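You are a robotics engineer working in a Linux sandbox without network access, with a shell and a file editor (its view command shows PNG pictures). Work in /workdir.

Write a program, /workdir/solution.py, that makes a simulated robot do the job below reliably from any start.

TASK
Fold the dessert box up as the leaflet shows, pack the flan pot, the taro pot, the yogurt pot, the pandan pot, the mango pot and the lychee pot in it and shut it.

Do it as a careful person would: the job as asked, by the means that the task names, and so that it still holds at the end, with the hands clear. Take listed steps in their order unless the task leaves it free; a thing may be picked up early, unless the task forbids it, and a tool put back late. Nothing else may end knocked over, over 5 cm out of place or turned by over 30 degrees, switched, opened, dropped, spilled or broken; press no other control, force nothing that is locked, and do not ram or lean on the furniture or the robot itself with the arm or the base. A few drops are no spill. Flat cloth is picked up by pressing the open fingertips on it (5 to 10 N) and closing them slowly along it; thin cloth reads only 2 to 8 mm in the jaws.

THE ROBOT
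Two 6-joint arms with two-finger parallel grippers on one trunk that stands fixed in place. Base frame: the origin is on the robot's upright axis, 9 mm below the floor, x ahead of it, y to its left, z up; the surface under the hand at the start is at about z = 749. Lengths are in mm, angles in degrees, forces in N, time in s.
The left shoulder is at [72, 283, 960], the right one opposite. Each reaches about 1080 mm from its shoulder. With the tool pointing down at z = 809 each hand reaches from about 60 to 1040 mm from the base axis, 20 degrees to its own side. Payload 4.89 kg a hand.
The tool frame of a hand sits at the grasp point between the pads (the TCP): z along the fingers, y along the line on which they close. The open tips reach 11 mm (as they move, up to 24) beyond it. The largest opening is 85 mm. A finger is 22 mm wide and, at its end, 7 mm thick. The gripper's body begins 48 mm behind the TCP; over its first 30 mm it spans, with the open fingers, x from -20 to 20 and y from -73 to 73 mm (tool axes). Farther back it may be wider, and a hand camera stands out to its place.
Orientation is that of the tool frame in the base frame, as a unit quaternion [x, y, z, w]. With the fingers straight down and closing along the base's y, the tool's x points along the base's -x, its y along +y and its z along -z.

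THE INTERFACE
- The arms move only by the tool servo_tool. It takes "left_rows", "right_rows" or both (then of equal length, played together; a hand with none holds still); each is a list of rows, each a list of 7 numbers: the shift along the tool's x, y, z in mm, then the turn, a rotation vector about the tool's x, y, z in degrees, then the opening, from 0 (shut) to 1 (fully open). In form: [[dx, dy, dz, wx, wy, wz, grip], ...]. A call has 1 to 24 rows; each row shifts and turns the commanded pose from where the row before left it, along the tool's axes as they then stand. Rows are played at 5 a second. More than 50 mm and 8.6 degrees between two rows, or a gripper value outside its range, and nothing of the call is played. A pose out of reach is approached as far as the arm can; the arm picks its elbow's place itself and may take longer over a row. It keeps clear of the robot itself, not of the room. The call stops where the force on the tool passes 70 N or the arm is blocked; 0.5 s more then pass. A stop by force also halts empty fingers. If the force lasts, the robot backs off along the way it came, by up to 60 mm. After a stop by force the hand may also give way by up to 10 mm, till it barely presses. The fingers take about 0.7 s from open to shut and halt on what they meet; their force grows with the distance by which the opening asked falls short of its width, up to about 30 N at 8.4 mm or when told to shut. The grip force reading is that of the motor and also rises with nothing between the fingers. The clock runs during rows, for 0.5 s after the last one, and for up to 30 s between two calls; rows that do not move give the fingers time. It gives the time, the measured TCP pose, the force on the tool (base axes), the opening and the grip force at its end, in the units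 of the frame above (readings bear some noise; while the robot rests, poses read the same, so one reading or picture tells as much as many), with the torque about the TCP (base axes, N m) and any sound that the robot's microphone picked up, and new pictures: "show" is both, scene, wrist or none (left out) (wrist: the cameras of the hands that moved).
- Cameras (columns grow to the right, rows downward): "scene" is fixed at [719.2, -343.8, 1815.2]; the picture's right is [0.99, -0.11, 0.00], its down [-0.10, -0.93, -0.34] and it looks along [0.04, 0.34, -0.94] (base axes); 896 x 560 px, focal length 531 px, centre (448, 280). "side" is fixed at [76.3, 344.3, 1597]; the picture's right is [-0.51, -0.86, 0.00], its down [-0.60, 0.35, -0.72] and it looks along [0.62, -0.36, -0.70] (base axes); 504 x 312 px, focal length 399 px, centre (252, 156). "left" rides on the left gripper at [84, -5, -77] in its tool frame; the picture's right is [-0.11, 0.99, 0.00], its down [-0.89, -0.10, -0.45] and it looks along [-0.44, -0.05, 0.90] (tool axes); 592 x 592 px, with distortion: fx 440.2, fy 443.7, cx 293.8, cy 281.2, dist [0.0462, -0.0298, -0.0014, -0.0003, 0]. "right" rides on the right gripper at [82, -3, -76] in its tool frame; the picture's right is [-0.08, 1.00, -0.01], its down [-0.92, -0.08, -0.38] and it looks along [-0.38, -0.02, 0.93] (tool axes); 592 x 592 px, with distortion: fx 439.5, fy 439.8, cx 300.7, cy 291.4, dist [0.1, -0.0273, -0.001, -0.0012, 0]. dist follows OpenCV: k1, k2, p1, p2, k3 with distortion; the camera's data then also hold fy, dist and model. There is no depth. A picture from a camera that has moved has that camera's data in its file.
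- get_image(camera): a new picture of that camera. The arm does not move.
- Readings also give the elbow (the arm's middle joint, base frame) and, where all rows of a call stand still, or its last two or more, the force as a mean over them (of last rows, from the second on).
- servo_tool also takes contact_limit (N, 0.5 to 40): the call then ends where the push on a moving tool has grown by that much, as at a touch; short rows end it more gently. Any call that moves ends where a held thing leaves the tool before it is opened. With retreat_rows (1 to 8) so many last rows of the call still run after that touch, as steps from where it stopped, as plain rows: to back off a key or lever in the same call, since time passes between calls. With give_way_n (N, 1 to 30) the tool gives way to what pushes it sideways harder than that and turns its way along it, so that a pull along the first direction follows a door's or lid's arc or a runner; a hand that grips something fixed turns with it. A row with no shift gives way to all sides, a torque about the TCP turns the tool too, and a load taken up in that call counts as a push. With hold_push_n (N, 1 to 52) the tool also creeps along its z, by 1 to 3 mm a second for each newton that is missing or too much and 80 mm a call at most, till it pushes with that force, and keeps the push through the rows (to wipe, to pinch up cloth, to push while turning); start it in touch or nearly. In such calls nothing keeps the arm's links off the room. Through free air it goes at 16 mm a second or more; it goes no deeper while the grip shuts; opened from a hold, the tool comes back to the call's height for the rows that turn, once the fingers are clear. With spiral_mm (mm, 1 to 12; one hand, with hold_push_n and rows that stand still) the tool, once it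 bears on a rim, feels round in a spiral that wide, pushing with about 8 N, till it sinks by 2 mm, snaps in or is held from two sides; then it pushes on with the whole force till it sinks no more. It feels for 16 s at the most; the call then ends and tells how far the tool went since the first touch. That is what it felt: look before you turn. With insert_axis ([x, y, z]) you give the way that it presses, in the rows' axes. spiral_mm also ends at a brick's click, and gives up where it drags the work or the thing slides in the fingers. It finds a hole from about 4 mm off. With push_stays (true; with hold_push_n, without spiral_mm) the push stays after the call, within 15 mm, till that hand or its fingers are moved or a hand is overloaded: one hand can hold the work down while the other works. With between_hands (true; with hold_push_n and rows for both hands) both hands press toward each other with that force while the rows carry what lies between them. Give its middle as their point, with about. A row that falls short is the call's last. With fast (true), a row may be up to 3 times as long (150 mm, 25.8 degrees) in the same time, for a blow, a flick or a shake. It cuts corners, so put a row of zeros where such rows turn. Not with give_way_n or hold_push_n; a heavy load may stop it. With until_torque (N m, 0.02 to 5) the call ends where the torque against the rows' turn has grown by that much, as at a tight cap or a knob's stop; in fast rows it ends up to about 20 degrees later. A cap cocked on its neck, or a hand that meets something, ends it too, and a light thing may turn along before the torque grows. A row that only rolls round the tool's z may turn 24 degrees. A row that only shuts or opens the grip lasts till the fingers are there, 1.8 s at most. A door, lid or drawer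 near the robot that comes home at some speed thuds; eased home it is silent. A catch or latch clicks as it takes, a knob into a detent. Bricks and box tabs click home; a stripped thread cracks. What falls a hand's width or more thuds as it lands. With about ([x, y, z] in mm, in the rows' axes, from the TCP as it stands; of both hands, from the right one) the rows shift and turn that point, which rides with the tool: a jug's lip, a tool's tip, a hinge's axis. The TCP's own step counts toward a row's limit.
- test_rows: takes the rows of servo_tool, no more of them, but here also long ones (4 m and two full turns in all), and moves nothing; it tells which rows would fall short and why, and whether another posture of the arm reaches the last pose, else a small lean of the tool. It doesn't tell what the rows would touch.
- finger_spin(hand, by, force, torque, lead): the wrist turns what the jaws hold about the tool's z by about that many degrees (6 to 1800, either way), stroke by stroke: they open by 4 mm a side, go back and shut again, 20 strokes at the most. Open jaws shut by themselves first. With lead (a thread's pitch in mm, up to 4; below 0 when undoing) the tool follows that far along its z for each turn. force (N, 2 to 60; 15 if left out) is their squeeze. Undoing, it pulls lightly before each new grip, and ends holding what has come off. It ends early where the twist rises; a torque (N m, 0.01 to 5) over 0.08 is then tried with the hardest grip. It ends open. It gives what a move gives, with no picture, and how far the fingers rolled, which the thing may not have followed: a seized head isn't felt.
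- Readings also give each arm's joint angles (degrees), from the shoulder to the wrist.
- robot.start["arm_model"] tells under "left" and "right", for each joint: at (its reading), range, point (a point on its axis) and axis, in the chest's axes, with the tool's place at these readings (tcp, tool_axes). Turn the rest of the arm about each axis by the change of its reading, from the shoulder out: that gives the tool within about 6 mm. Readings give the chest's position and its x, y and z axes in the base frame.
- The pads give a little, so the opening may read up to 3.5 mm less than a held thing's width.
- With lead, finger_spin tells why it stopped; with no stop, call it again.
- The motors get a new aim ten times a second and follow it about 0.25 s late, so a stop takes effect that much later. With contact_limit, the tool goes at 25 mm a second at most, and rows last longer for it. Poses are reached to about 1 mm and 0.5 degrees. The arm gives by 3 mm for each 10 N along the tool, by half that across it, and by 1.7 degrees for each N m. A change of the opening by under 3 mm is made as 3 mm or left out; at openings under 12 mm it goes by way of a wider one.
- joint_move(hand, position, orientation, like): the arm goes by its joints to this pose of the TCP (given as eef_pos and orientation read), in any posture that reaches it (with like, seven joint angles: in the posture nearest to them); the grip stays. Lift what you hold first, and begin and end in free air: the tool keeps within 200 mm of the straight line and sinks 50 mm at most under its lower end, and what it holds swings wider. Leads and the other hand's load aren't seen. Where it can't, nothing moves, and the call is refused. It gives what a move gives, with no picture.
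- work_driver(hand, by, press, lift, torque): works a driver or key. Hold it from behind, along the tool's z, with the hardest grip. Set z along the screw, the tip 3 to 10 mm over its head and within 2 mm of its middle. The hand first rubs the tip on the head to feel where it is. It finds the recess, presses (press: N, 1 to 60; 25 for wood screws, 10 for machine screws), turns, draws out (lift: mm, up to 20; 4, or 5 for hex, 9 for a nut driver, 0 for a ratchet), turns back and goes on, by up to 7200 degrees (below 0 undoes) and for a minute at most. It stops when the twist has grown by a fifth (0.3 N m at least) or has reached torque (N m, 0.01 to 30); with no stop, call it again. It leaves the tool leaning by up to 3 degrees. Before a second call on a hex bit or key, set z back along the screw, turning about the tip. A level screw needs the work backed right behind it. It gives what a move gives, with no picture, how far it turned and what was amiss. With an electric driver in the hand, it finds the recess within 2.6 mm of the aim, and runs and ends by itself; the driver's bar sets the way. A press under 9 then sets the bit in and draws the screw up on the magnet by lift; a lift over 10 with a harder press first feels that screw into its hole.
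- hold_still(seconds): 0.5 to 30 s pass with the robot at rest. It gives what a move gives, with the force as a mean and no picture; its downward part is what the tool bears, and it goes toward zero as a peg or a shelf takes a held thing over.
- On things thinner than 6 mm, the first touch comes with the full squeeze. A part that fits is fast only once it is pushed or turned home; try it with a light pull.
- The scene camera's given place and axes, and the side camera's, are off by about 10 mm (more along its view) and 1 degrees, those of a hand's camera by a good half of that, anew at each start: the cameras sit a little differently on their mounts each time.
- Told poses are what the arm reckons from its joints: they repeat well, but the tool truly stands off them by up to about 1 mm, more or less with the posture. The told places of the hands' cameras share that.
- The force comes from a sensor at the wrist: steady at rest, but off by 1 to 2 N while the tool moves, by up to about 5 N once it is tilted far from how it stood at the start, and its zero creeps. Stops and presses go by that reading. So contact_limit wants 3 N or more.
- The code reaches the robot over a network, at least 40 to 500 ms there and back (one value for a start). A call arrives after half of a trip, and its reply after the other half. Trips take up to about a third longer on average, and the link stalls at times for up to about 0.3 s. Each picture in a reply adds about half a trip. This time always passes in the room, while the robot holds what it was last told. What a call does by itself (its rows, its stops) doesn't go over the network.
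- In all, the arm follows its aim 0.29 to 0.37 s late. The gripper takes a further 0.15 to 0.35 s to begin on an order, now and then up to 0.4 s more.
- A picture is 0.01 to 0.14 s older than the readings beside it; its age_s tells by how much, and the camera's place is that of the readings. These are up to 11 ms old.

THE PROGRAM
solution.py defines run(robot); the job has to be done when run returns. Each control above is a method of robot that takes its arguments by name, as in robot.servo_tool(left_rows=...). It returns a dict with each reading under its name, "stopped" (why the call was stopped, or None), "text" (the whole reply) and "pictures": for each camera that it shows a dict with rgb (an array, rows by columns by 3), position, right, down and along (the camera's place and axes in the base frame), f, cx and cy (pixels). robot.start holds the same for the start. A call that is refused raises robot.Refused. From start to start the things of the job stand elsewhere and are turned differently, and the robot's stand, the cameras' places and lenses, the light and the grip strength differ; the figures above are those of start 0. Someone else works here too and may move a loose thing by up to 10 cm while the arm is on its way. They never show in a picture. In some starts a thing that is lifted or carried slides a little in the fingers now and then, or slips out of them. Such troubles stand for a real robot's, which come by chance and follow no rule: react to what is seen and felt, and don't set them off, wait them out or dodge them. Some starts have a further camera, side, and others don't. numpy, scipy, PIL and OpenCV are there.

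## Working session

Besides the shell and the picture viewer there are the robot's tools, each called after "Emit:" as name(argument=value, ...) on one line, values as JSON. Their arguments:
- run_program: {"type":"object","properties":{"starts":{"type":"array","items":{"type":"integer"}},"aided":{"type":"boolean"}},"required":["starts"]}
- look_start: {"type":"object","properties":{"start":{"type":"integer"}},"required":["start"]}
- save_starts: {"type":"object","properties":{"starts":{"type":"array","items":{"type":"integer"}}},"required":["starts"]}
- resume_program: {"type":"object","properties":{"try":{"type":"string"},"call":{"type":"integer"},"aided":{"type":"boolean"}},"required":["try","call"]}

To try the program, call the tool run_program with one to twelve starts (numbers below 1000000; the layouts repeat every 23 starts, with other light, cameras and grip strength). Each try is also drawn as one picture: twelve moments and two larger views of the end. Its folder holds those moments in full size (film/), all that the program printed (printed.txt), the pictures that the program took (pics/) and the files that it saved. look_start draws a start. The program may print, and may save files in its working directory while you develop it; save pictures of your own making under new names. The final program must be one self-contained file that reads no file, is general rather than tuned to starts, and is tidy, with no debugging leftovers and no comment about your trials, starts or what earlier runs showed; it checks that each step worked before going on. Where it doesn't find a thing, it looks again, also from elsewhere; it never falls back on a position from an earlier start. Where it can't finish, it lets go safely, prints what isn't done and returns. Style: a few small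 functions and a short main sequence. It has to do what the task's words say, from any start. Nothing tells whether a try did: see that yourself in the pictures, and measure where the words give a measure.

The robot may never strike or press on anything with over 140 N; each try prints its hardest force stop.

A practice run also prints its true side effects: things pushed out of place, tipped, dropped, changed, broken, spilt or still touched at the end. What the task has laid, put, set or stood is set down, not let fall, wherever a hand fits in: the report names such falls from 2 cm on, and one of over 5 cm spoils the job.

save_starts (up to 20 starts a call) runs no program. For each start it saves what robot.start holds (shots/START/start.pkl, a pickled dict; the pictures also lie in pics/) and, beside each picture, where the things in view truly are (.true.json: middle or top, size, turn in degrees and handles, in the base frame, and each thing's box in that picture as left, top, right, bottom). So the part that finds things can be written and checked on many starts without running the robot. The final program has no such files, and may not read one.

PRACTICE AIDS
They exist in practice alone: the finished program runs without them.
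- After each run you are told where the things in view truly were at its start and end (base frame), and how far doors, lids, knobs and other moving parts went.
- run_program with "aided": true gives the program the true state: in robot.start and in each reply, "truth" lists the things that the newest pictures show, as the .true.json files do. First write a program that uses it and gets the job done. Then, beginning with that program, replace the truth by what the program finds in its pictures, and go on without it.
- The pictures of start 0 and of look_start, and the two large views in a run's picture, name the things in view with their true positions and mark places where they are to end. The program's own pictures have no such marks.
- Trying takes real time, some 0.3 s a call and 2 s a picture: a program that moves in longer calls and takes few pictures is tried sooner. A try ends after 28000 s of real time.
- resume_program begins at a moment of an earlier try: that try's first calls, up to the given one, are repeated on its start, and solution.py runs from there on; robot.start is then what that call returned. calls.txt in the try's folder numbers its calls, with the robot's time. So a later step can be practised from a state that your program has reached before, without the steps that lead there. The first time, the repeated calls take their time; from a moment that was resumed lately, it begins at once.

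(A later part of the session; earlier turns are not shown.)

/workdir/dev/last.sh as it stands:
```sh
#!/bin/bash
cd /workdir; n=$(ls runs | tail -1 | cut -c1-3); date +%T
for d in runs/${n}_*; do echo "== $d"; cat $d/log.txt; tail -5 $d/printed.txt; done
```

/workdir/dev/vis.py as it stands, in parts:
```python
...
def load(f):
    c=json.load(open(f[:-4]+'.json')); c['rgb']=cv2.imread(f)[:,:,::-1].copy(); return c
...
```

Emit:
run_program(starts=[0,3,9,13,15,19,21,24], aided=true)

```text
start 0: the program ran to its end; ended at 56 s after 33 calls; force stops 0; side effects: none; picture: runs/031_start0/film.png
truly, at the start (base frame, mm): dessert box middle [788.0, 56.0, 751.0], turned -161.0 degrees; flan pot middle [696.0, -315.0, 761.0], turned 79.0 degrees; dessert box inside top [789.0, 54.0, 752.0], turned -161.0 degrees; taro pot middle [584.0, 251.0, 761.0], turned 36.0 degrees; yogurt pot middle [782.0, 470.0, 761.0], turned -134.0 degrees; pandan pot middle [647.0, 366.0, 761.0], turned -178.0 degrees; mango pot middle [830.0, -280.0, 761.0], turned 77.0 degrees; lychee pot middle [931.0, -278.0, 761.0], turned 177.0 degrees; dessert box right lid wing middle [737.0, -171.0, 751.0], turned to 0.0 degrees (shut 90.0, open 0.0); dessert box right back ear middle [695.0, -81.0, 751.0], turned to 0.0 degrees (shut 90.0, open 0.0); dessert box lid middle [850.0, -129.0, 751.0], turned to -0.0 degrees (shut 90.0, open 0.0); dessert box lid flap middle [879.0, -215.0, 751.0], turned to 0.0 degrees (shut 90.0, open 0.0); dessert box right side middle [663.0, 13.0, 751.0], turned to 0.0 degrees (shut 90.0, open 0.0); dessert box back wall middle [820.0, -39.0, 751.0], turned to -0.0 degrees (shut 90.0, open 0.0); dessert box inner wall middle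 [738.0, 206.0, 751.0], turned to -0.0 degrees (shut 90.0, open 0.0); dessert box wall top middle [747.0, 178.0, 751.0], turned to -0.0 degrees (shut 90.0, open 0.0)
truly, at the end (base frame, mm): dessert box middle [788.0, 56.0, 751.0], turned -161.0 degrees; flan pot middle [696.0, -315.0, 761.0], turned 79.0 degrees; dessert box inside top [789.0, 54.0, 752.0], turned -161.0 degrees; taro pot middle [584.0, 251.0, 761.0], turned 36.0 degrees; yogurt pot middle [782.0, 470.0, 761.0], turned -134.0 degrees; pandan pot middle [647.0, 366.0, 761.0], turned -178.0 degrees; mango pot middle [830.0, -280.0, 761.0], turned 77.0 degrees; lychee pot middle [931.0, -278.0, 761.0], turned 177.0 degrees; dessert box right lid wing middle [737.0, -171.0, 751.0], turned to 0.0 degrees (shut 90.0, open 0.0); dessert box right back ear middle [695.0, -81.0, 751.0], turned to 0.0 degrees (shut 90.0, open 0.0); dessert box inner wall middle [738.0, 206.0, 751.0], turned to -0.0 degrees (shut 90.0, open 0.0); dessert box lid flap middle [879.0, -215.0, 751.0], turned to 0.0 degrees (shut 90.0, open 0.0); dessert box wall top middle [747.0, 178.0, 751.0], turned to -0.0 degrees (shut 90.0, open 0.0); dessert box lid middle [851.0, -130.0, 751.0], turned to -0.0 degrees (shut 90.0, open 0.0); dessert box front wall middle [756.0, 151.0, 751.0], turned to 0.0 degrees (shut 90.0, open 0.0); dessert box right front ear middle [630.0, 111.0, 751.0], turned to 0.0 degrees (shut 90.0, open 0.0)
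truly, parts that move: dessert box right lid wing turns from 90 (shut) to 0 (open) degrees: 0 at the start, 0 to 0 on the way, 0 at the end; dessert box right back ear turns from 90 (shut) to 0 (open) degrees: 0 at the start, 0 to 0 on the way, 0 at the end; dessert box lid turns from 90 (shut) to 0 (open) degrees: -0 at the start, -0 to -0 on the way, -0 at the end; dessert box lid flap turns from 90 (shut) to 0 (open) degrees: 0 at the start, 0 to 0 on the way, 0 at the end; dessert box right side turns from 90 (shut) to 0 (open) degrees: 0 at the start, 0 to 0 on the way, 0 at the end; dessert box back wall turns from 90 (shut) to 0 (open) degrees: -0 at the start, -0 to -0 on the way, 0 at the end; dessert box inner wall turns from 90 (shut) to 0 (open) degrees: -0 at the start, -0 to -0 on the way, -0 at the end; dessert box wall top turns from 90 (shut) to 0 (open) degrees: -0 at the start, -0 to -0 on the way, -0 at the end

start 3: the program ran to its end; ended at 64 s after 33 calls; force stops 0; side effects: none; picture: runs/031_start3/film.png
truly, at the start (base frame, mm): dessert box middle [770.0, -167.0, 732.0], turned 149.0 degrees; flan pot middle [987.0, 59.0, 743.0], turned -45.0 degrees; dessert box inside top [769.0, -168.0, 734.0], turned 149.0 degrees; taro pot middle [612.0, -479.0, 743.0], turned 172.0 degrees; yogurt pot middle [722.0, -590.0, 743.0], turned -42.0 degrees; pandan pot middle [1018.0, -624.0, 743.0], turned 13.0 degrees; mango pot middle [793.0, 104.0, 743.0], turned 131.0 degrees; lychee pot middle [817.0, 231.0, 743.0], turned -162.0 degrees; dessert box lid flap middle [614.0, -427.0, 732.0], turned to 0.0 degrees (shut 90.0, open 0.0); dessert box lid middle [664.0, -344.0, 732.0], turned to -0.0 degrees (shut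 90.0, open 0.0); dessert box right lid wing middle [569.0, -291.0, 732.0], turned to 0.0 degrees (shut 90.0, open 0.0); dessert box right front ear middle [721.0, -14.0, 732.0], turned to -0.0 degrees (shut 90.0, open 0.0); dessert box right side middle [667.0, -105.0, 732.0], turned to 0.0 degrees (shut 90.0, open 0.0); dessert box left lid wing middle [755.0, -403.0, 732.0], turned to 0.0 degrees (shut 90.0, open 0.0); dessert box back wall middle [715.0, -258.0, 732.0], turned to -0.0 degrees (shut 90.0, open 0.0); dessert box right back ear middle [613.0, -196.0, 732.0], turned to 0.0 degrees (shut 90.0, open 0.0)
truly, at the end (base frame, mm): dessert box middle [770.0, -167.0, 733.0], turned 149.0 degrees; flan pot middle [987.0, 59.0, 743.0], turned -45.0 degrees; dessert box inside top [769.0, -168.0, 734.0], turned 149.0 degrees; taro pot middle [612.0, -479.0, 743.0], turned 172.0 degrees; yogurt pot middle [722.0, -590.0, 743.0], turned -42.0 degrees; pandan pot middle [1018.0, -624.0, 743.0], turned 13.0 degrees; mango pot middle [793.0, 104.0, 743.0], turned 131.0 degrees; lychee pot middle [817.0, 231.0, 743.0], turned -162.0 degrees; dessert box lid flap middle [614.0, -427.0, 732.0], turned to 0.0 degrees (shut 90.0, open 0.0); dessert box left lid wing middle [755.0, -403.0, 733.0], turned to 0.0 degrees (shut 90.0, open 0.0); dessert box lid middle [664.0, -344.0, 733.0], turned to -0.0 degrees (shut 90.0, open 0.0); dessert box right front ear middle [721.0, -14.0, 733.0], turned to -0.0 degrees (shut 90.0, open 0.0); dessert box right lid wing middle [569.0, -291.0, 733.0], turned to -0.0 degrees (shut 90.0, open 0.0); dessert box left back ear middle [818.0, -318.0, 733.0], turned to 0.0 degrees (shut 90.0, open 0.0); dessert box back wall middle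 [715.0, -258.0, 733.0], turned to 0.0 degrees (shut 90.0, open 0.0); dessert box right side middle [667.0, -105.0, 733.0], turned to 0.0 degrees (shut 90.0, open 0.0)
truly, parts that move: dessert box lid flap turns from 90 (shut) to 0 (open) degrees: 0 at the start, 0 to 0 on the way, 0 at the end; dessert box lid turns from 90 (shut) to 0 (open) degrees: -0 at the start, -0 to -0 on the way, -0 at the end; dessert box right lid wing turns from 90 (shut) to 0 (open) degrees: 0 at the start, 0 to 0 on the way, -0 at the end; dessert box right front ear turns from 90 (shut) to 0 (open) degrees: -0 at the start, -0 to -0 on the way, -0 at the end; dessert box right side turns from 90 (shut) to 0 (open) degrees: 0 at the start, 0 to 0 on the way, 0 at the end; dessert box left lid wing turns from 90 (shut) to 0 (open) degrees: 0 at the start, 0 to 0 on the way, 0 at the end; dessert box back wall turns from 90 (shut) to 0 (open) degrees: -0 at the start, -0 to -0 on the way, 0 at the end; dessert box right back ear turns from 90 (shut) to 0 (open) degrees: 0 at the start, 0 to 0 on the way, 0 at the end

start 9: the program ran to its end; ended at 68 s after 33 calls; force stops 0; side effects: none; picture: runs/031_start9/film.png
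truly, at the start (base frame, mm): dessert box middle [759.0, 36.0, 740.0], turned -168.0 degrees; flan pot middle [1024.0, 144.0, 749.0], turned 68.0 degrees; dessert box inside top [760.0, 34.0, 741.0], turned -168.0 degrees; taro pot middle [798.0, 301.0, 749.0], turned -170.0 degrees; yogurt pot middle [997.0, 246.0, 749.0], turned 138.0 degrees; pandan pot middle [754.0, -338.0, 749.0], turned 14.0 degrees; mango pot middle [739.0, -410.0, 749.0], turned -19.0 degrees; lychee pot middle [763.0, -521.0, 749.0], turned 128.0 degrees; dessert box wall top middle [729.0, 176.0, 740.0], turned to -0.0 degrees (shut 90.0, open 0.0); dessert box right front ear middle [606.0, 112.0, 740.0], turned to -0.0 degrees (shut 90.0, open 0.0); dessert box inner wall middle [722.0, 208.0, 740.0], turned to -0.0 degrees (shut 90.0, open 0.0); dessert box front wall middle [736.0, 143.0, 740.0], turned to -0.0 degrees (shut 90.0, open 0.0); dessert box right side middle [629.0, 8.0, 740.0], turned to 0.0 degrees (shut 90.0, open 0.0); dessert box right lid wing middle [686.0, -202.0, 740.0], turned to 0.0 degrees (shut 90.0, open 0.0); dessert box left front ear middle [867.0, 168.0, 740.0], turned to -0.0 degrees (shut 90.0, open 0.0); dessert box left side middle [890.0, 64.0, 740.0], turned to 0.0 degrees (shut 90.0, open 0.0)
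truly, at the end (base frame, mm): dessert box middle [759.0, 36.0, 740.0], turned -168.0 degrees; flan pot middle [1024.0, 144.0, 749.0], turned 68.0 degrees; dessert box inside top [760.0, 34.0, 741.0], turned -168.0 degrees; taro pot middle [798.0, 301.0, 749.0], turned -170.0 degrees; yogurt pot middle [997.0, 246.0, 749.0], turned 138.0 degrees; pandan pot middle [754.0, -338.0, 749.0], turned 14.0 degrees; mango pot middle [739.0, -410.0, 749.0], turned -19.0 degrees; lychee pot middle [763.0, -521.0, 749.0], turned 128.0 degrees; dessert box right lid wing middle [686.0, -202.0, 740.0], turned to 0.0 degrees (shut 90.0, open 0.0); dessert box lid flap middle [825.0, -270.0, 740.0], turned to -0.0 degrees (shut 90.0, open 0.0); dessert box inner wall middle [722.0, 208.0, 740.0], turned to -0.0 degrees (shut 90.0, open 0.0); dessert box lid middle [804.0, -172.0, 740.0], turned to -0.0 degrees (shut 90.0, open 0.0); dessert box right back ear middle [651.0, -95.0, 740.0], turned to 0.0 degrees (shut 90.0, open 0.0); dessert box wall top middle [729.0, 175.0, 740.0], turned to -0.0 degrees (shut 90.0, open 0.0); dessert box front wall middle [736.0, 143.0, 740.0], turned to 0.0 degrees (shut 90.0, open 0.0); dessert box right front ear middle [607.0, 112.0, 740.0], turned to 0.0 degrees (shut 90.0, open 0.0)
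truly, parts that move: dessert box wall top turns from 90 (shut) to 0 (open) degrees: -0 at the start, -0 to -0 on the way, -0 at the end; dessert box right front ear turns from 90 (shut) to 0 (open) degrees: -0 at the start, -0 to -0 on the way, 0 at the end; dessert box inner wall turns from 90 (shut) to 0 (open) degrees: -0 at the start, -0 to -0 on the way, -0 at the end; dessert box front wall turns from 90 (shut) to 0 (open) degrees: -0 at the start, -0 to -0 on the way, 0 at the end; dessert box right side turns from 90 (shut) to 0 (open) degrees: 0 at the start, 0 to 0 on the way, 0 at the end; dessert box right lid wing turns from 90 (shut) to 0 (open) degrees: 0 at the start, 0 to 0 on the way, 0 at the end; dessert box left front ear turns from 90 (shut) to 0 (open) degrees: -0 at the start, -0 to -0 on the way, 0 at the end; dessert box left side turns from 90 (shut) to 0 (open) degrees: 0 at the start, 0 to 0 on the way, 0 at the end

start 13: the program ran to its end; ended at 54 s after 33 calls; force stops 0; side effects: none; picture: runs/031_start13/film.png
truly, at the start (base frame, mm): dessert box middle [761.0, -253.0, 746.0], turned 144.0 degrees; flan pot middle [926.0, 147.0, 757.0], turned -33.0 degrees; dessert box inside top [759.0, -255.0, 748.0], turned 144.0 degrees; taro pot middle [666.0, 112.0, 757.0], turned -139.0 degrees; yogurt pot middle [868.0, -566.0, 757.0], turned 39.0 degrees; pandan pot middle [528.0, -619.0, 757.0], turned -15.0 degrees; mango pot middle [783.0, -665.0, 757.0], turned -50.0 degrees; lychee pot middle [820.0, 44.0, 757.0], turned -126.0 degrees; dessert box right lid wing middle [548.0, -352.0, 746.0], turned to 0.0 degrees (shut 90.0, open 0.0); dessert box lid flap middle [586.0, -492.0, 746.0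], turned to -0.0 degrees (shut 90.0, open 0.0); dessert box lid middle [641.0, -416.0, 746.0], turned to 0.0 degrees (shut 90.0, open 0.0); dessert box right front ear middle [722.0, -96.0, 746.0], turned to -0.0 degrees (shut 90.0, open 0.0); dessert box right back ear middle [600.0, -263.0, 746.0], turned to 0.0 degrees (shut 90.0, open 0.0); dessert box right side middle [660.0, -180.0, 746.0], turned to 0.0 degrees (shut 90.0, open 0.0); dessert box back wall middle [699.0, -337.0, 746.0], turned to -0.0 degrees (shut 90.0, open 0.0); dessert box left lid wing middle [731.0, -485.0, 746.0], turned to 0.0 degrees (shut 90.0, open 0.0)
truly, at the end (base frame, mm): dessert box middle [761.0, -253.0, 746.0], turned 144.0 degrees; flan pot middle [926.0, 147.0, 757.0], turned -33.0 degrees; dessert box inside top [760.0, -255.0, 748.0], turned 144.0 degrees; taro pot middle [666.0, 112.0, 757.0], turned -139.0 degrees; yogurt pot middle [868.0, -566.0, 757.0], turned 39.0 degrees; pandan pot middle [528.0, -619.0, 757.0], turned -15.0 degrees; mango pot middle [783.0, -665.0, 757.0], turned -50.0 degrees; lychee pot middle [820.0, 44.0, 757.0], turned -126.0 degrees; dessert box lid flap middle [586.0, -492.0, 746.0], turned to 0.0 degrees (shut 90.0, open 0.0); dessert box left lid wing middle [731.0, -485.0, 746.0], turned to 0.0 degrees (shut 90.0, open 0.0); dessert box lid middle [641.0, -416.0, 746.0], turned to -0.0 degrees (shut 90.0, open 0.0); dessert box right front ear middle [722.0, -96.0, 746.0], turned to 0.0 degrees (shut 90.0, open 0.0); dessert box right lid wing middle [548.0, -352.0, 746.0], turned to 0.0 degrees (shut 90.0, open 0.0); dessert box left back ear middle [800.0, -410.0, 746.0], turned to 0.0 degrees (shut 90.0, open 0.0); dessert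 box back wall middle [699.0, -337.0, 746.0], turned to 0.0 degrees (shut 90.0, open 0.0); dessert box right side middle [661.0, -180.0, 746.0], turned to 0.0 degrees (shut 90.0, open 0.0)
truly, parts that move: dessert box right lid wing turns from 90 (shut) to 0 (open) degrees: 0 at the start, 0 to 0 on the way, 0 at the end; dessert box lid flap turns from 90 (shut) to 0 (open) degrees: -0 at the start, -0 to -0 on the way, 0 at the end; dessert box lid turns from 90 (shut) to 0 (open) degrees: 0 at the start, 0 to 0 on the way, -0 at the end; dessert box right front ear turns from 90 (shut) to 0 (open) degrees: -0 at the start, -0 to -0 on the way, 0 at the end; dessert box right back ear turns from 90 (shut) to 0 (open) degrees: 0 at the start, 0 to 0 on the way, 0 at the end; dessert box right side turns from 90 (shut) to 0 (open) degrees: 0 at the start, 0 to 0 on the way, 0 at the end; dessert box back wall turns from 90 (shut) to 0 (open) degrees: -0 at the start, -0 to -0 on the way, 0 at the end; dessert box left lid wing turns from 90 (shut) to 0 (open) degrees: 0 at the start, 0 to 0 on the way, 0 at the end

start 15: the program ran to its end; ended at 60 s after 33 calls; force stops 0; side effects: none; picture: runs/031_start15/film.png
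truly, at the start (base frame, mm): dessert box middle [829.0, -3.0, 738.0], turned 143.0 degrees; flan pot middle [775.0, 369.0, 748.0], turned 82.0 degrees; dessert box inside top [828.0, -4.0, 739.0], turned 143.0 degrees; taro pot middle [852.0, 356.0, 748.0], turned -80.0 degrees; yogurt pot middle [717.0, -452.0, 748.0], turned -135.0 degrees; pandan pot middle [649.0, 320.0, 748.0], turned -95.0 degrees; mango pot middle [911.0, -429.0, 748.0], turned -175.0 degrees; lychee pot middle [763.0, -323.0, 748.0], turned -116.0 degrees; dessert box left lid wing middle [795.0, -239.0, 738.0], turned to 0.0 degrees (shut 90.0, open 0.0); dessert box lid flap middle [646.0, -241.0, 738.0], turned to 0.0 degrees (shut 90.0, open 0.0); dessert box lid middle [704.0, -166.0, 738.0], turned to 0.0 degrees (shut 90.0, open 0.0); dessert box left back ear middle [867.0, -164.0, 738.0], turned to 0.0 degrees (shut 90.0, open 0.0); dessert box back wall middle [765.0, -86.0, 738.0], turned to -0.0 degrees (shut 90.0, open 0.0); dessert box right lid wing middle [609.0, -97.0, 738.0], turned to 0.0 degrees (shut 90.0, open 0.0); dessert box left side middle [930.0, -81.0, 738.0], turned to 0.0 degrees (shut 90.0, open 0.0); dessert box right side middle [727.0, 75.0, 738.0], turned to 0.0 degrees (shut 90.0, open 0.0)
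truly, at the end (base frame, mm): dessert box middle [829.0, -3.0, 738.0], turned 143.0 degrees; flan pot middle [775.0, 369.0, 748.0], turned 82.0 degrees; dessert box inside top [828.0, -4.0, 739.0], turned 143.0 degrees; taro pot middle [852.0, 356.0, 748.0], turned -80.0 degrees; yogurt pot middle [717.0, -452.0, 748.0], turned -135.0 degrees; pandan pot middle [649.0, 320.0, 748.0], turned -95.0 degrees; mango pot middle [911.0, -429.0, 748.0], turned -175.0 degrees; lychee pot middle [763.0, -323.0, 748.0], turned -116.0 degrees; dessert box lid flap middle [646.0, -241.0, 738.0], turned to -0.0 degrees (shut 90.0, open 0.0); dessert box left lid wing middle [795.0, -239.0, 738.0], turned to 0.0 degrees (shut 90.0, open 0.0); dessert box lid middle [704.0, -166.0, 738.0], turned to -0.0 degrees (shut 90.0, open 0.0); dessert box right front ear middle [791.0, 159.0, 738.0], turned to 0.0 degrees (shut 90.0, open 0.0); dessert box right lid wing middle [609.0, -97.0, 738.0], turned to 0.0 degrees (shut 90.0, open 0.0); dessert box left back ear middle [867.0, -164.0, 738.0], turned to 0.0 degrees (shut 90.0, open 0.0); dessert box right side middle [727.0, 75.0, 738.0], turned to 0.0 degrees (shut 90.0, open 0.0); dessert box back wall middle [765.0, -86.0, 738.0], turned to 0.0 degrees (shut 90.0, open 0.0)
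truly, parts that move: dessert box left lid wing turns from 90 (shut) to 0 (open) degrees: 0 at the start, 0 to 0 on the way, 0 at the end; dessert box lid flap turns from 90 (shut) to 0 (open) degrees: 0 at the start, 0 to 0 on the way, -0 at the end; dessert box lid turns from 90 (shut) to 0 (open) degrees: 0 at the start, 0 to 0 on the way, -0 at the end; dessert box left back ear turns from 90 (shut) to 0 (open) degrees: 0 at the start, 0 to 0 on the way, 0 at the end; dessert box back wall turns from 90 (shut) to 0 (open) degrees: -0 at the start, -0 to -0 on the way, 0 at the end; dessert box right lid wing turns from 90 (shut) to 0 (open) degrees: 0 at the start, 0 to 0 on the way, 0 at the end; dessert box left side turns from 90 (shut) to 0 (open) degrees: 0 at the start, 0 to 0 on the way, 0 at the end; dessert box right side turns from 90 (shut) to 0 (open) degrees: 0 at the start, 0 to 0 on the way, 0 at the end

start 19: the program ran to its end; ended at 68 s after 33 calls; force stops 0; side effects: none; picture: runs/031_start19/film.png
truly, at the start (base frame, mm): dessert box middle [782.0, 355.0, 743.0], turned 141.0 degrees; flan pot middle [669.0, -38.0, 754.0], turned -72.0 degrees; dessert box inside top [781.0, 354.0, 744.0], turned 141.0 degrees; taro pot middle [890.0, -47.0, 754.0], turned 21.0 degrees; yogurt pot middle [729.0, 632.0, 754.0], turned -55.0 degrees; pandan pot middle [836.0, 660.0, 754.0], turned 135.0 degrees; mango pot middle [1046.0, 450.0, 754.0], turned -168.0 degrees; lychee pot middle [728.0, -89.0, 754.0], turned 76.0 degrees; dessert box right back ear middle [621.0, 352.0, 743.0], turned to 0.0 degrees (shut 90.0, open 0.0); dessert box right lid wing middle [560.0, 261.0, 743.0], turned to 0.0 degrees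 (shut 90.0, open 0.0); dessert box lid flap middle [586.0, 117.0, 743.0], turned to 0.0 degrees (shut 90.0, open 0.0); dessert box right side middle [687.0, 434.0, 743.0], turned to 0.0 degrees (shut 90.0, open 0.0); dessert box left lid wing middle [732.0, 119.0, 743.0], turned to 0.0 degrees (shut 90.0, open 0.0); dessert box lid middle [649.0, 193.0, 743.0], turned to -0.0 degrees (shut 90.0, open 0.0); dessert box back wall middle [714.0, 272.0, 743.0], turned to -0.0 degrees (shut 90.0, open 0.0); dessert box right front ear middle [754.0, 514.0, 743.0], turned to -0.0 degrees (shut 90.0, open 0.0)
truly, at the end (base frame, mm): dessert box middle [782.0, 355.0, 743.0], turned 141.0 degrees; flan pot middle [669.0, -38.0, 754.0], turned -72.0 degrees; dessert box inside top [781.0, 354.0, 744.0], turned 141.0 degrees; taro pot middle [890.0, -47.0, 754.0], turned 21.0 degrees; yogurt pot middle [729.0, 632.0, 754.0], turned -55.0 degrees; pandan pot middle [836.0, 660.0, 754.0], turned 135.0 degrees; mango pot middle [1046.0, 450.0, 754.0], turned -168.0 degrees; lychee pot middle [728.0, -89.0, 754.0], turned 76.0 degrees; dessert box lid flap middle [586.0, 117.0, 743.0], turned to 0.0 degrees (shut 90.0, open 0.0); dessert box left lid wing middle [733.0, 119.0, 743.0], turned to 0.0 degrees (shut 90.0, open 0.0); dessert box lid middle [649.0, 193.0, 743.0], turned to -0.0 degrees (shut 90.0, open 0.0); dessert box right front ear middle [754.0, 514.0, 743.0], turned to 0.0 degrees (shut 90.0, open 0.0); dessert box right lid wing middle [560.0, 261.0, 743.0], turned to -0.0 degrees (shut 90.0, open 0.0); dessert box left back ear middle [810.0, 196.0, 743.0], turned to 0.0 degrees (shut 90.0, open 0.0); dessert box right side middle [688.0, 434.0, 743.0],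 turned to 0.0 degrees (shut 90.0, open 0.0); dessert box back wall middle [714.0, 272.0, 743.0], turned to 0.0 degrees (shut 90.0, open 0.0)
truly, parts that move: dessert box right back ear turns from 90 (shut) to 0 (open) degrees: 0 at the start, 0 to 0 on the way, 0 at the end; dessert box right lid wing turns from 90 (shut) to 0 (open) degrees: 0 at the start, 0 to 0 on the way, -0 at the end; dessert box lid flap turns from 90 (shut) to 0 (open) degrees: 0 at the start, 0 to 0 on the way, 0 at the end; dessert box right side turns from 90 (shut) to 0 (open) degrees: 0 at the start, 0 to 0 on the way, 0 at the end; dessert box left lid wing turns from 90 (shut) to 0 (open) degrees: 0 at the start, 0 to 0 on the way, 0 at the end; dessert box lid turns from 90 (shut) to 0 (open) degrees: -0 at the start, -0 to -0 on the way, -0 at the end; dessert box back wall turns from 90 (shut) to 0 (open) degrees: -0 at the start, -0 to -0 on the way, 0 at the end; dessert box right front ear turns from 90 (shut) to 0 (open) degrees: -0 at the start, -0 to -0 on the way, 0 at the end

start 21: the program ran to its end; ended at 60 s after 33 calls; force stops 0; side effects: none; picture: runs/031_start21/film.png
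truly, at the start (base frame, mm): dessert box middle [777.0, -45.0, 748.0], turned -26.0 degrees; flan pot middle [927.0, 326.0, 759.0], turned 126.0 degrees; dessert box inside top [778.0, -43.0, 750.0], turned -26.0 degrees; taro pot middle [790.0, -419.0, 759.0], turned 25.0 degrees; yogurt pot middle [818.0, 340.0, 759.0], turned 95.0 degrees; pandan pot middle [777.0, 454.0, 759.0], turned -136.0 degrees; mango pot middle [885.0, -342.0, 759.0], turned 175.0 degrees; lychee pot middle [610.0, -355.0, 759.0], turned 54.0 degrees; dessert box left lid wing middle [761.0, 184.0, 748.0], turned to 0.0 degrees (shut 90.0, open 0.0); dessert box left back ear middle [709.0, 99.0, 748.0], turned to 0.0 degrees (shut 90.0, open 0.0); dessert box inner wall middle [708.0, -188.0, 748.0], turned to -0.0 degrees (shut 90.0, open 0.0); dessert box wall top middle [721.0, -162.0, 748.0], turned to -0.0 degrees (shut 90.0, open 0.0); dessert box left side middle [665.0, 9.0, 748.0], turned to 0.0 degrees (shut 90.0, open 0.0); dessert box front wall middle [734.0, -135.0, 748.0], turned to -0.0 degrees (shut 90.0, open 0.0); dessert box left front ear middle [622.0, -82.0, 748.0], turned to -0.0 degrees (shut 90.0, open 0.0); dessert box right front ear middle [845.0, -189.0, 748.0], turned to -0.0 degrees (shut 90.0, open 0.0)
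truly, at the end (base frame, mm): dessert box middle [777.0, -45.0, 748.0], turned -26.0 degrees; flan pot middle [927.0, 326.0, 759.0], turned 126.0 degrees; dessert box inside top [778.0, -43.0, 750.0], turned -26.0 degrees; taro pot middle [790.0, -419.0, 759.0], turned 25.0 degrees; yogurt pot middle [818.0, 340.0, 759.0], turned 95.0 degrees; pandan pot middle [777.0, 454.0, 759.0], turned -136.0 degrees; mango pot middle [885.0, -342.0, 759.0], turned 175.0 degrees; lychee pot middle [610.0, -355.0, 759.0], turned 54.0 degrees; dessert box left lid wing middle [762.0, 184.0, 748.0], turned to 0.0 degrees (shut 90.0, open 0.0); dessert box left back ear middle [709.0, 99.0, 748.0], turned to 0.0 degrees (shut 90.0, open 0.0); dessert box inner wall middle [708.0, -188.0, 748.0], turned to -0.0 degrees (shut 90.0, open 0.0); dessert box wall top middle [721.0, -162.0, 748.0], turned to -0.0 degrees (shut 90.0, open 0.0); dessert box lid flap middle [901.0, 214.0, 748.0], turned to -0.0 degrees (shut 90.0, open 0.0); dessert box lid middle [862.0, 132.0, 748.0], turned to -0.0 degrees (shut 90.0, open 0.0); dessert box front wall middle [734.0, -135.0, 748.0], turned to -0.0 degrees (shut 90.0, open 0.0); dessert box right front ear middle [845.0, -189.0, 748.0], turned to -0.0 degrees (shut 90.0, open 0.0)
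truly, parts that move: dessert box left lid wing turns from 90 (shut) to 0 (open) degrees: 0 at the start, 0 to 0 on the way, 0 at the end; dessert box left back ear turns from 90 (shut) to 0 (open) degrees: 0 at the start, 0 to 0 on the way, 0 at the end; dessert box inner wall turns from 90 (shut) to 0 (open) degrees: -0 at the start, -0 to -0 on the way, -0 at the end; dessert box wall top turns from 90 (shut) to 0 (open) degrees: -0 at the start, -0 to -0 on the way, -0 at the end; dessert box left side turns from 90 (shut) to 0 (open) degrees: 0 at the start, 0 to 0 on the way, 0 at the end; dessert box front wall turns from 90 (shut) to 0 (open) degrees: -0 at the start, -0 to -0 on the way, -0 at the end; dessert box left front ear turns from 90 (shut) to 0 (open) degrees: -0 at the start, -0 to -0 on the way, -0 at the end; dessert box right front ear turns from 90 (shut) to 0 (open) degrees: -0 at the start, -0 to -0 on the way, -0 at the end

start 24: the program ran to its end; ended at 54 s after 33 calls; force stops 0; side effects: none; picture: runs/031_start24/film.png
truly, at the start (base frame, mm): dessert box middle [782.0, 123.0, 739.0], turned -173.0 degrees; flan pot middle [639.0, 277.0, 749.0], turned -100.0 degrees; dessert box inside top [782.0, 121.0, 741.0], turned -173.0 degrees; taro pot middle [1025.0, -379.0, 749.0], turned -112.0 degrees; yogurt pot middle [721.0, -250.0, 749.0], turned 166.0 degrees; pandan pot middle [694.0, 408.0, 749.0], turned 22.0 degrees; mango pot middle [825.0, -269.0, 749.0], turned -137.0 degrees; lychee pot middle [841.0, 520.0, 749.0], turned -162.0 degrees; dessert box right front ear middle [641.0, 207.0, 739.0], turned to -0.0 degrees (shut 90.0, open 0.0); dessert box right side middle [653.0, 107.0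, 739.0], turned to 0.0 degrees (shut 90.0, open 0.0); dessert box right lid wing middle [689.0, -91.0, 739.0], turned to 0.0 degrees (shut 90.0, open 0.0); dessert box inner wall middle [762.0, 285.0, 739.0], turned to -0.0 degrees (shut 90.0, open 0.0); dessert box wall top middle [766.0, 254.0, 739.0], turned to -0.0 degrees (shut 90.0, open 0.0); dessert box front wall middle [770.0, 224.0, 739.0], turned to -0.0 degrees (shut 90.0, open 0.0); dessert box right back ear middle [666.0, 8.0, 739.0], turned to 0.0 degrees (shut 90.0, open 0.0); dessert box lid flap middle [817.0, -164.0, 739.0], turned to 0.0 degrees (shut 90.0, open 0.0)
truly, at the end (base frame, mm): dessert box middle [782.0, 123.0, 739.0], turned -173.0 degrees; flan pot middle [639.0, 277.0, 749.0], turned -100.0 degrees; dessert box inside top [782.0, 121.0, 741.0], turned -173.0 degrees; taro pot middle [1025.0, -379.0, 749.0], turned -112.0 degrees; yogurt pot middle [721.0, -250.0, 749.0], turned 166.0 degrees; pandan pot middle [694.0, 408.0, 749.0], turned 22.0 degrees; mango pot middle [825.0, -269.0, 749.0], turned -137.0 degrees; lychee pot middle [841.0, 520.0, 749.0], turned -162.0 degrees; dessert box right lid wing middle [689.0, -91.0, 739.0], turned to 0.0 degrees (shut 90.0, open 0.0); dessert box lid flap middle [818.0, -164.0, 739.0], turned to -0.0 degrees (shut 90.0, open 0.0); dessert box lid middle [806.0, -73.0, 739.0], turned to -0.0 degrees (shut 90.0, open 0.0); dessert box inner wall middle [762.0, 285.0, 739.0], turned to 0.0 degrees (shut 90.0, open 0.0); dessert box right back ear middle [666.0, 8.0, 739.0], turned to 0.0 degrees (shut 90.0, open 0.0); dessert box wall top middle [766.0, 254.0, 739.0], turned to -0.0 degrees (shut 90.0, open 0.0); dessert box right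 front ear middle [641.0, 207.0, 739.0], turned to -0.0 degrees (shut 90.0, open 0.0); dessert box front wall middle [770.0, 224.0, 739.0], turned to -0.0 degrees (shut 90.0, open 0.0)
truly, parts that move: dessert box right front ear turns from 90 (shut) to 0 (open) degrees: -0 at the start, -0 to -0 on the way, -0 at the end; dessert box right side turns from 90 (shut) to 0 (open) degrees: 0 at the start, 0 to 0 on the way, 0 at the end; dessert box right lid wing turns from 90 (shut) to 0 (open) degrees: 0 at the start, 0 to 0 on the way, 0 at the end; dessert box inner wall turns from 90 (shut) to 0 (open) degrees: -0 at the start, -0 to -0 on the way, 0 at the end; dessert box wall top turns from 90 (shut) to 0 (open) degrees: -0 at the start, -0 to -0 on the way, -0 at the end; dessert box front wall turns from 90 (shut) to 0 (open) degrees: -0 at the start, -0 to -0 on the way, -0 at the end; dessert box right back ear turns from 90 (shut) to 0 (open) degrees: 0 at the start, 0 to 0 on the way, 0 at the end; dessert box lid flap turns from 90 (shut) to 0 (open) degrees: 0 at the start, 0 to 0 on the way, -0 at the end
```

```bash
cd /workdir && dev/last.sh | cut -c1-170; ls runs/031*/data.pkl
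```

```text
06:29:13
== runs/031_start0
#24 touch l [-0.2  0.7  2.3] e[0. 0. 0.] F[-0.1  0.   1.2]
stopped in row 8 (left hand): the force on the tool changed by as much as was asked; the commanded pose now lies on the row's line, as far along as the tool got
#25 press l [-0.2  0.8  2. ] e[-0.   0.1 12.7] F[ 5.9 -5.2 24.8]
== runs/031_start13
   >>#13 left hand out of reach, approached as far as the arm can: row 10 (row 10: joint 3 at its end (1 is at the shoulder); short by 44.0 mm and 3.0 degrees)
   >>#17 left hand out of reach, approached as far as the arm can: row 22 (row 22: joint 3 at its end (1 is at the shoulder); short by 6.0 mm and 2.0 degrees)
   >>#18 left hand out of reach, approached as far as the arm can: row 1 (row 1: joint 3 at its end (1 is at the shoulder); short by 14.0 mm and 5.0 degrees)
#24 touch r [0.2 0.8 1.6] e[0. 0. 0.] F[-0.   0.2  0.7]
stopped in row 7 (right hand): the force on the tool changed by as much as was asked; the commanded pose now lies on the row's line, as far along as the tool got
#25 press r [0.2 0.7 1.1] e[-0.  -0.1 12.5] F[ 6.2  6.7 27. ]
== runs/031_start15
   >>#18 left hand out of reach, approached as far as the arm can: row 3 (row 3: joint 3 at its end (1 is at the shoulder); short by 6.0 mm and 2.0 degrees)
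#24 touch r [ 2.4 -0.1  2.8] e[0. 0. 0.] F[0.4 0.7 1.6]
stopped in row 7 (right hand): the force on the tool changed by as much as was asked; the commanded pose now lies on the row's line, as far along as the tool got
#25 press r [ 2.5 -0.1  2.4] e[ 0.   0.  12.6] F[ 3.7  7.3 23.5]
== runs/031_start19
#24 touch l [ 0.2 -0.1  2.8] e[0. 0. 0.] F[0.1 0.6 1.7]
stopped in row 7 (left hand): the force on the tool changed by as much as was asked; the commanded pose now lies on the row's line, as far along as the tool got
#25 press l [ 0.1 -0.2  2.4] e[-0.  -0.  12.6] F[ 6.3  5.2 25. ]
== runs/031_start21
#24 touch r [0.6 0.8 1.4] e[0. 0. 0.] F[0.1 0.4 1.7]
stopped in row 7 (right hand): the force on the tool changed by as much as was asked; the commanded pose now lies on the row's line, as far along as the tool got
#25 press r [0.6 0.8 1. ] e[ 0.   0.  12.6] F[-5.  -6.  25.3]
== runs/031_start24
#24 touch l [ 0.1 -0.8  2. ] e[0. 0. 0.] F[-0.3 -0.4  1.4]
stopped in row 7 (left hand): the force on the tool changed by as much as was asked; the commanded pose now lies on the row's line, as far along as the tool got
#25 press l [ 0.1 -0.8  1.5] e[ 0.   0.  12.5] F[ 7.4 -3.6 26.1]
== runs/031_start3
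   >>#18 left hand out of reach, approached as far as the arm can: row 2 (row 2: joint 3 at its end (1 is at the shoulder); short by 5.0 mm and 2.0 degrees)
#24 touch r [0.8 0.7 2.1] e[0. 0. 0.] F[-0.4 -0.3  0.9]
stopped in row 7 (right hand): the force on the tool changed by as much as was asked; the commanded pose now lies on the row's line, as far along as the tool got
#25 press r [1.  0.7 1.7] e[ 0.1 -0.  12.6] F[ 5.8  6.1 26.2]
== runs/031_start9
#24 touch l [-1.8  0.5  2.5] e[0. 0. 0.] F[1.1 0.2 1.1]
stopped in row 7 (left hand): the force on the tool changed by as much as was asked; the commanded pose now lies on the row's line, as far along as the tool got
#25 press l [-1.9  0.5  2.1] e[-0.   0.  12.6] F[ 7.3 -4.6 25.8]
runs/031_start0/data.pkl
runs/031_start13/data.pkl
runs/031_start15/data.pkl
runs/031_start19/data.pkl
runs/031_start21/data.pkl
runs/031_start24/data.pkl
runs/031_start3/data.pkl
runs/031_start9/data.pkl
```

```bash
cd /workdir
python3 - <<'EOF'
import pickle,cv2,numpy as np
rows=[]
for n in (15,24):
    d=pickle.load(open(f'runs/031_start{n}/data.pkl','rb'))
    ims=[cv2.resize(p['rgb'][:,:,::-1],(240,240),interpolation=cv2.INTER_AREA) for t,h,p in d['shots'][:14]]
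    rows+=[np.hstack(ims[:7]),np.hstack(ims[7:])]
cv2.imwrite('tmp/a.png',np.vstack(rows))
EOF
```

```text
(no output)
```

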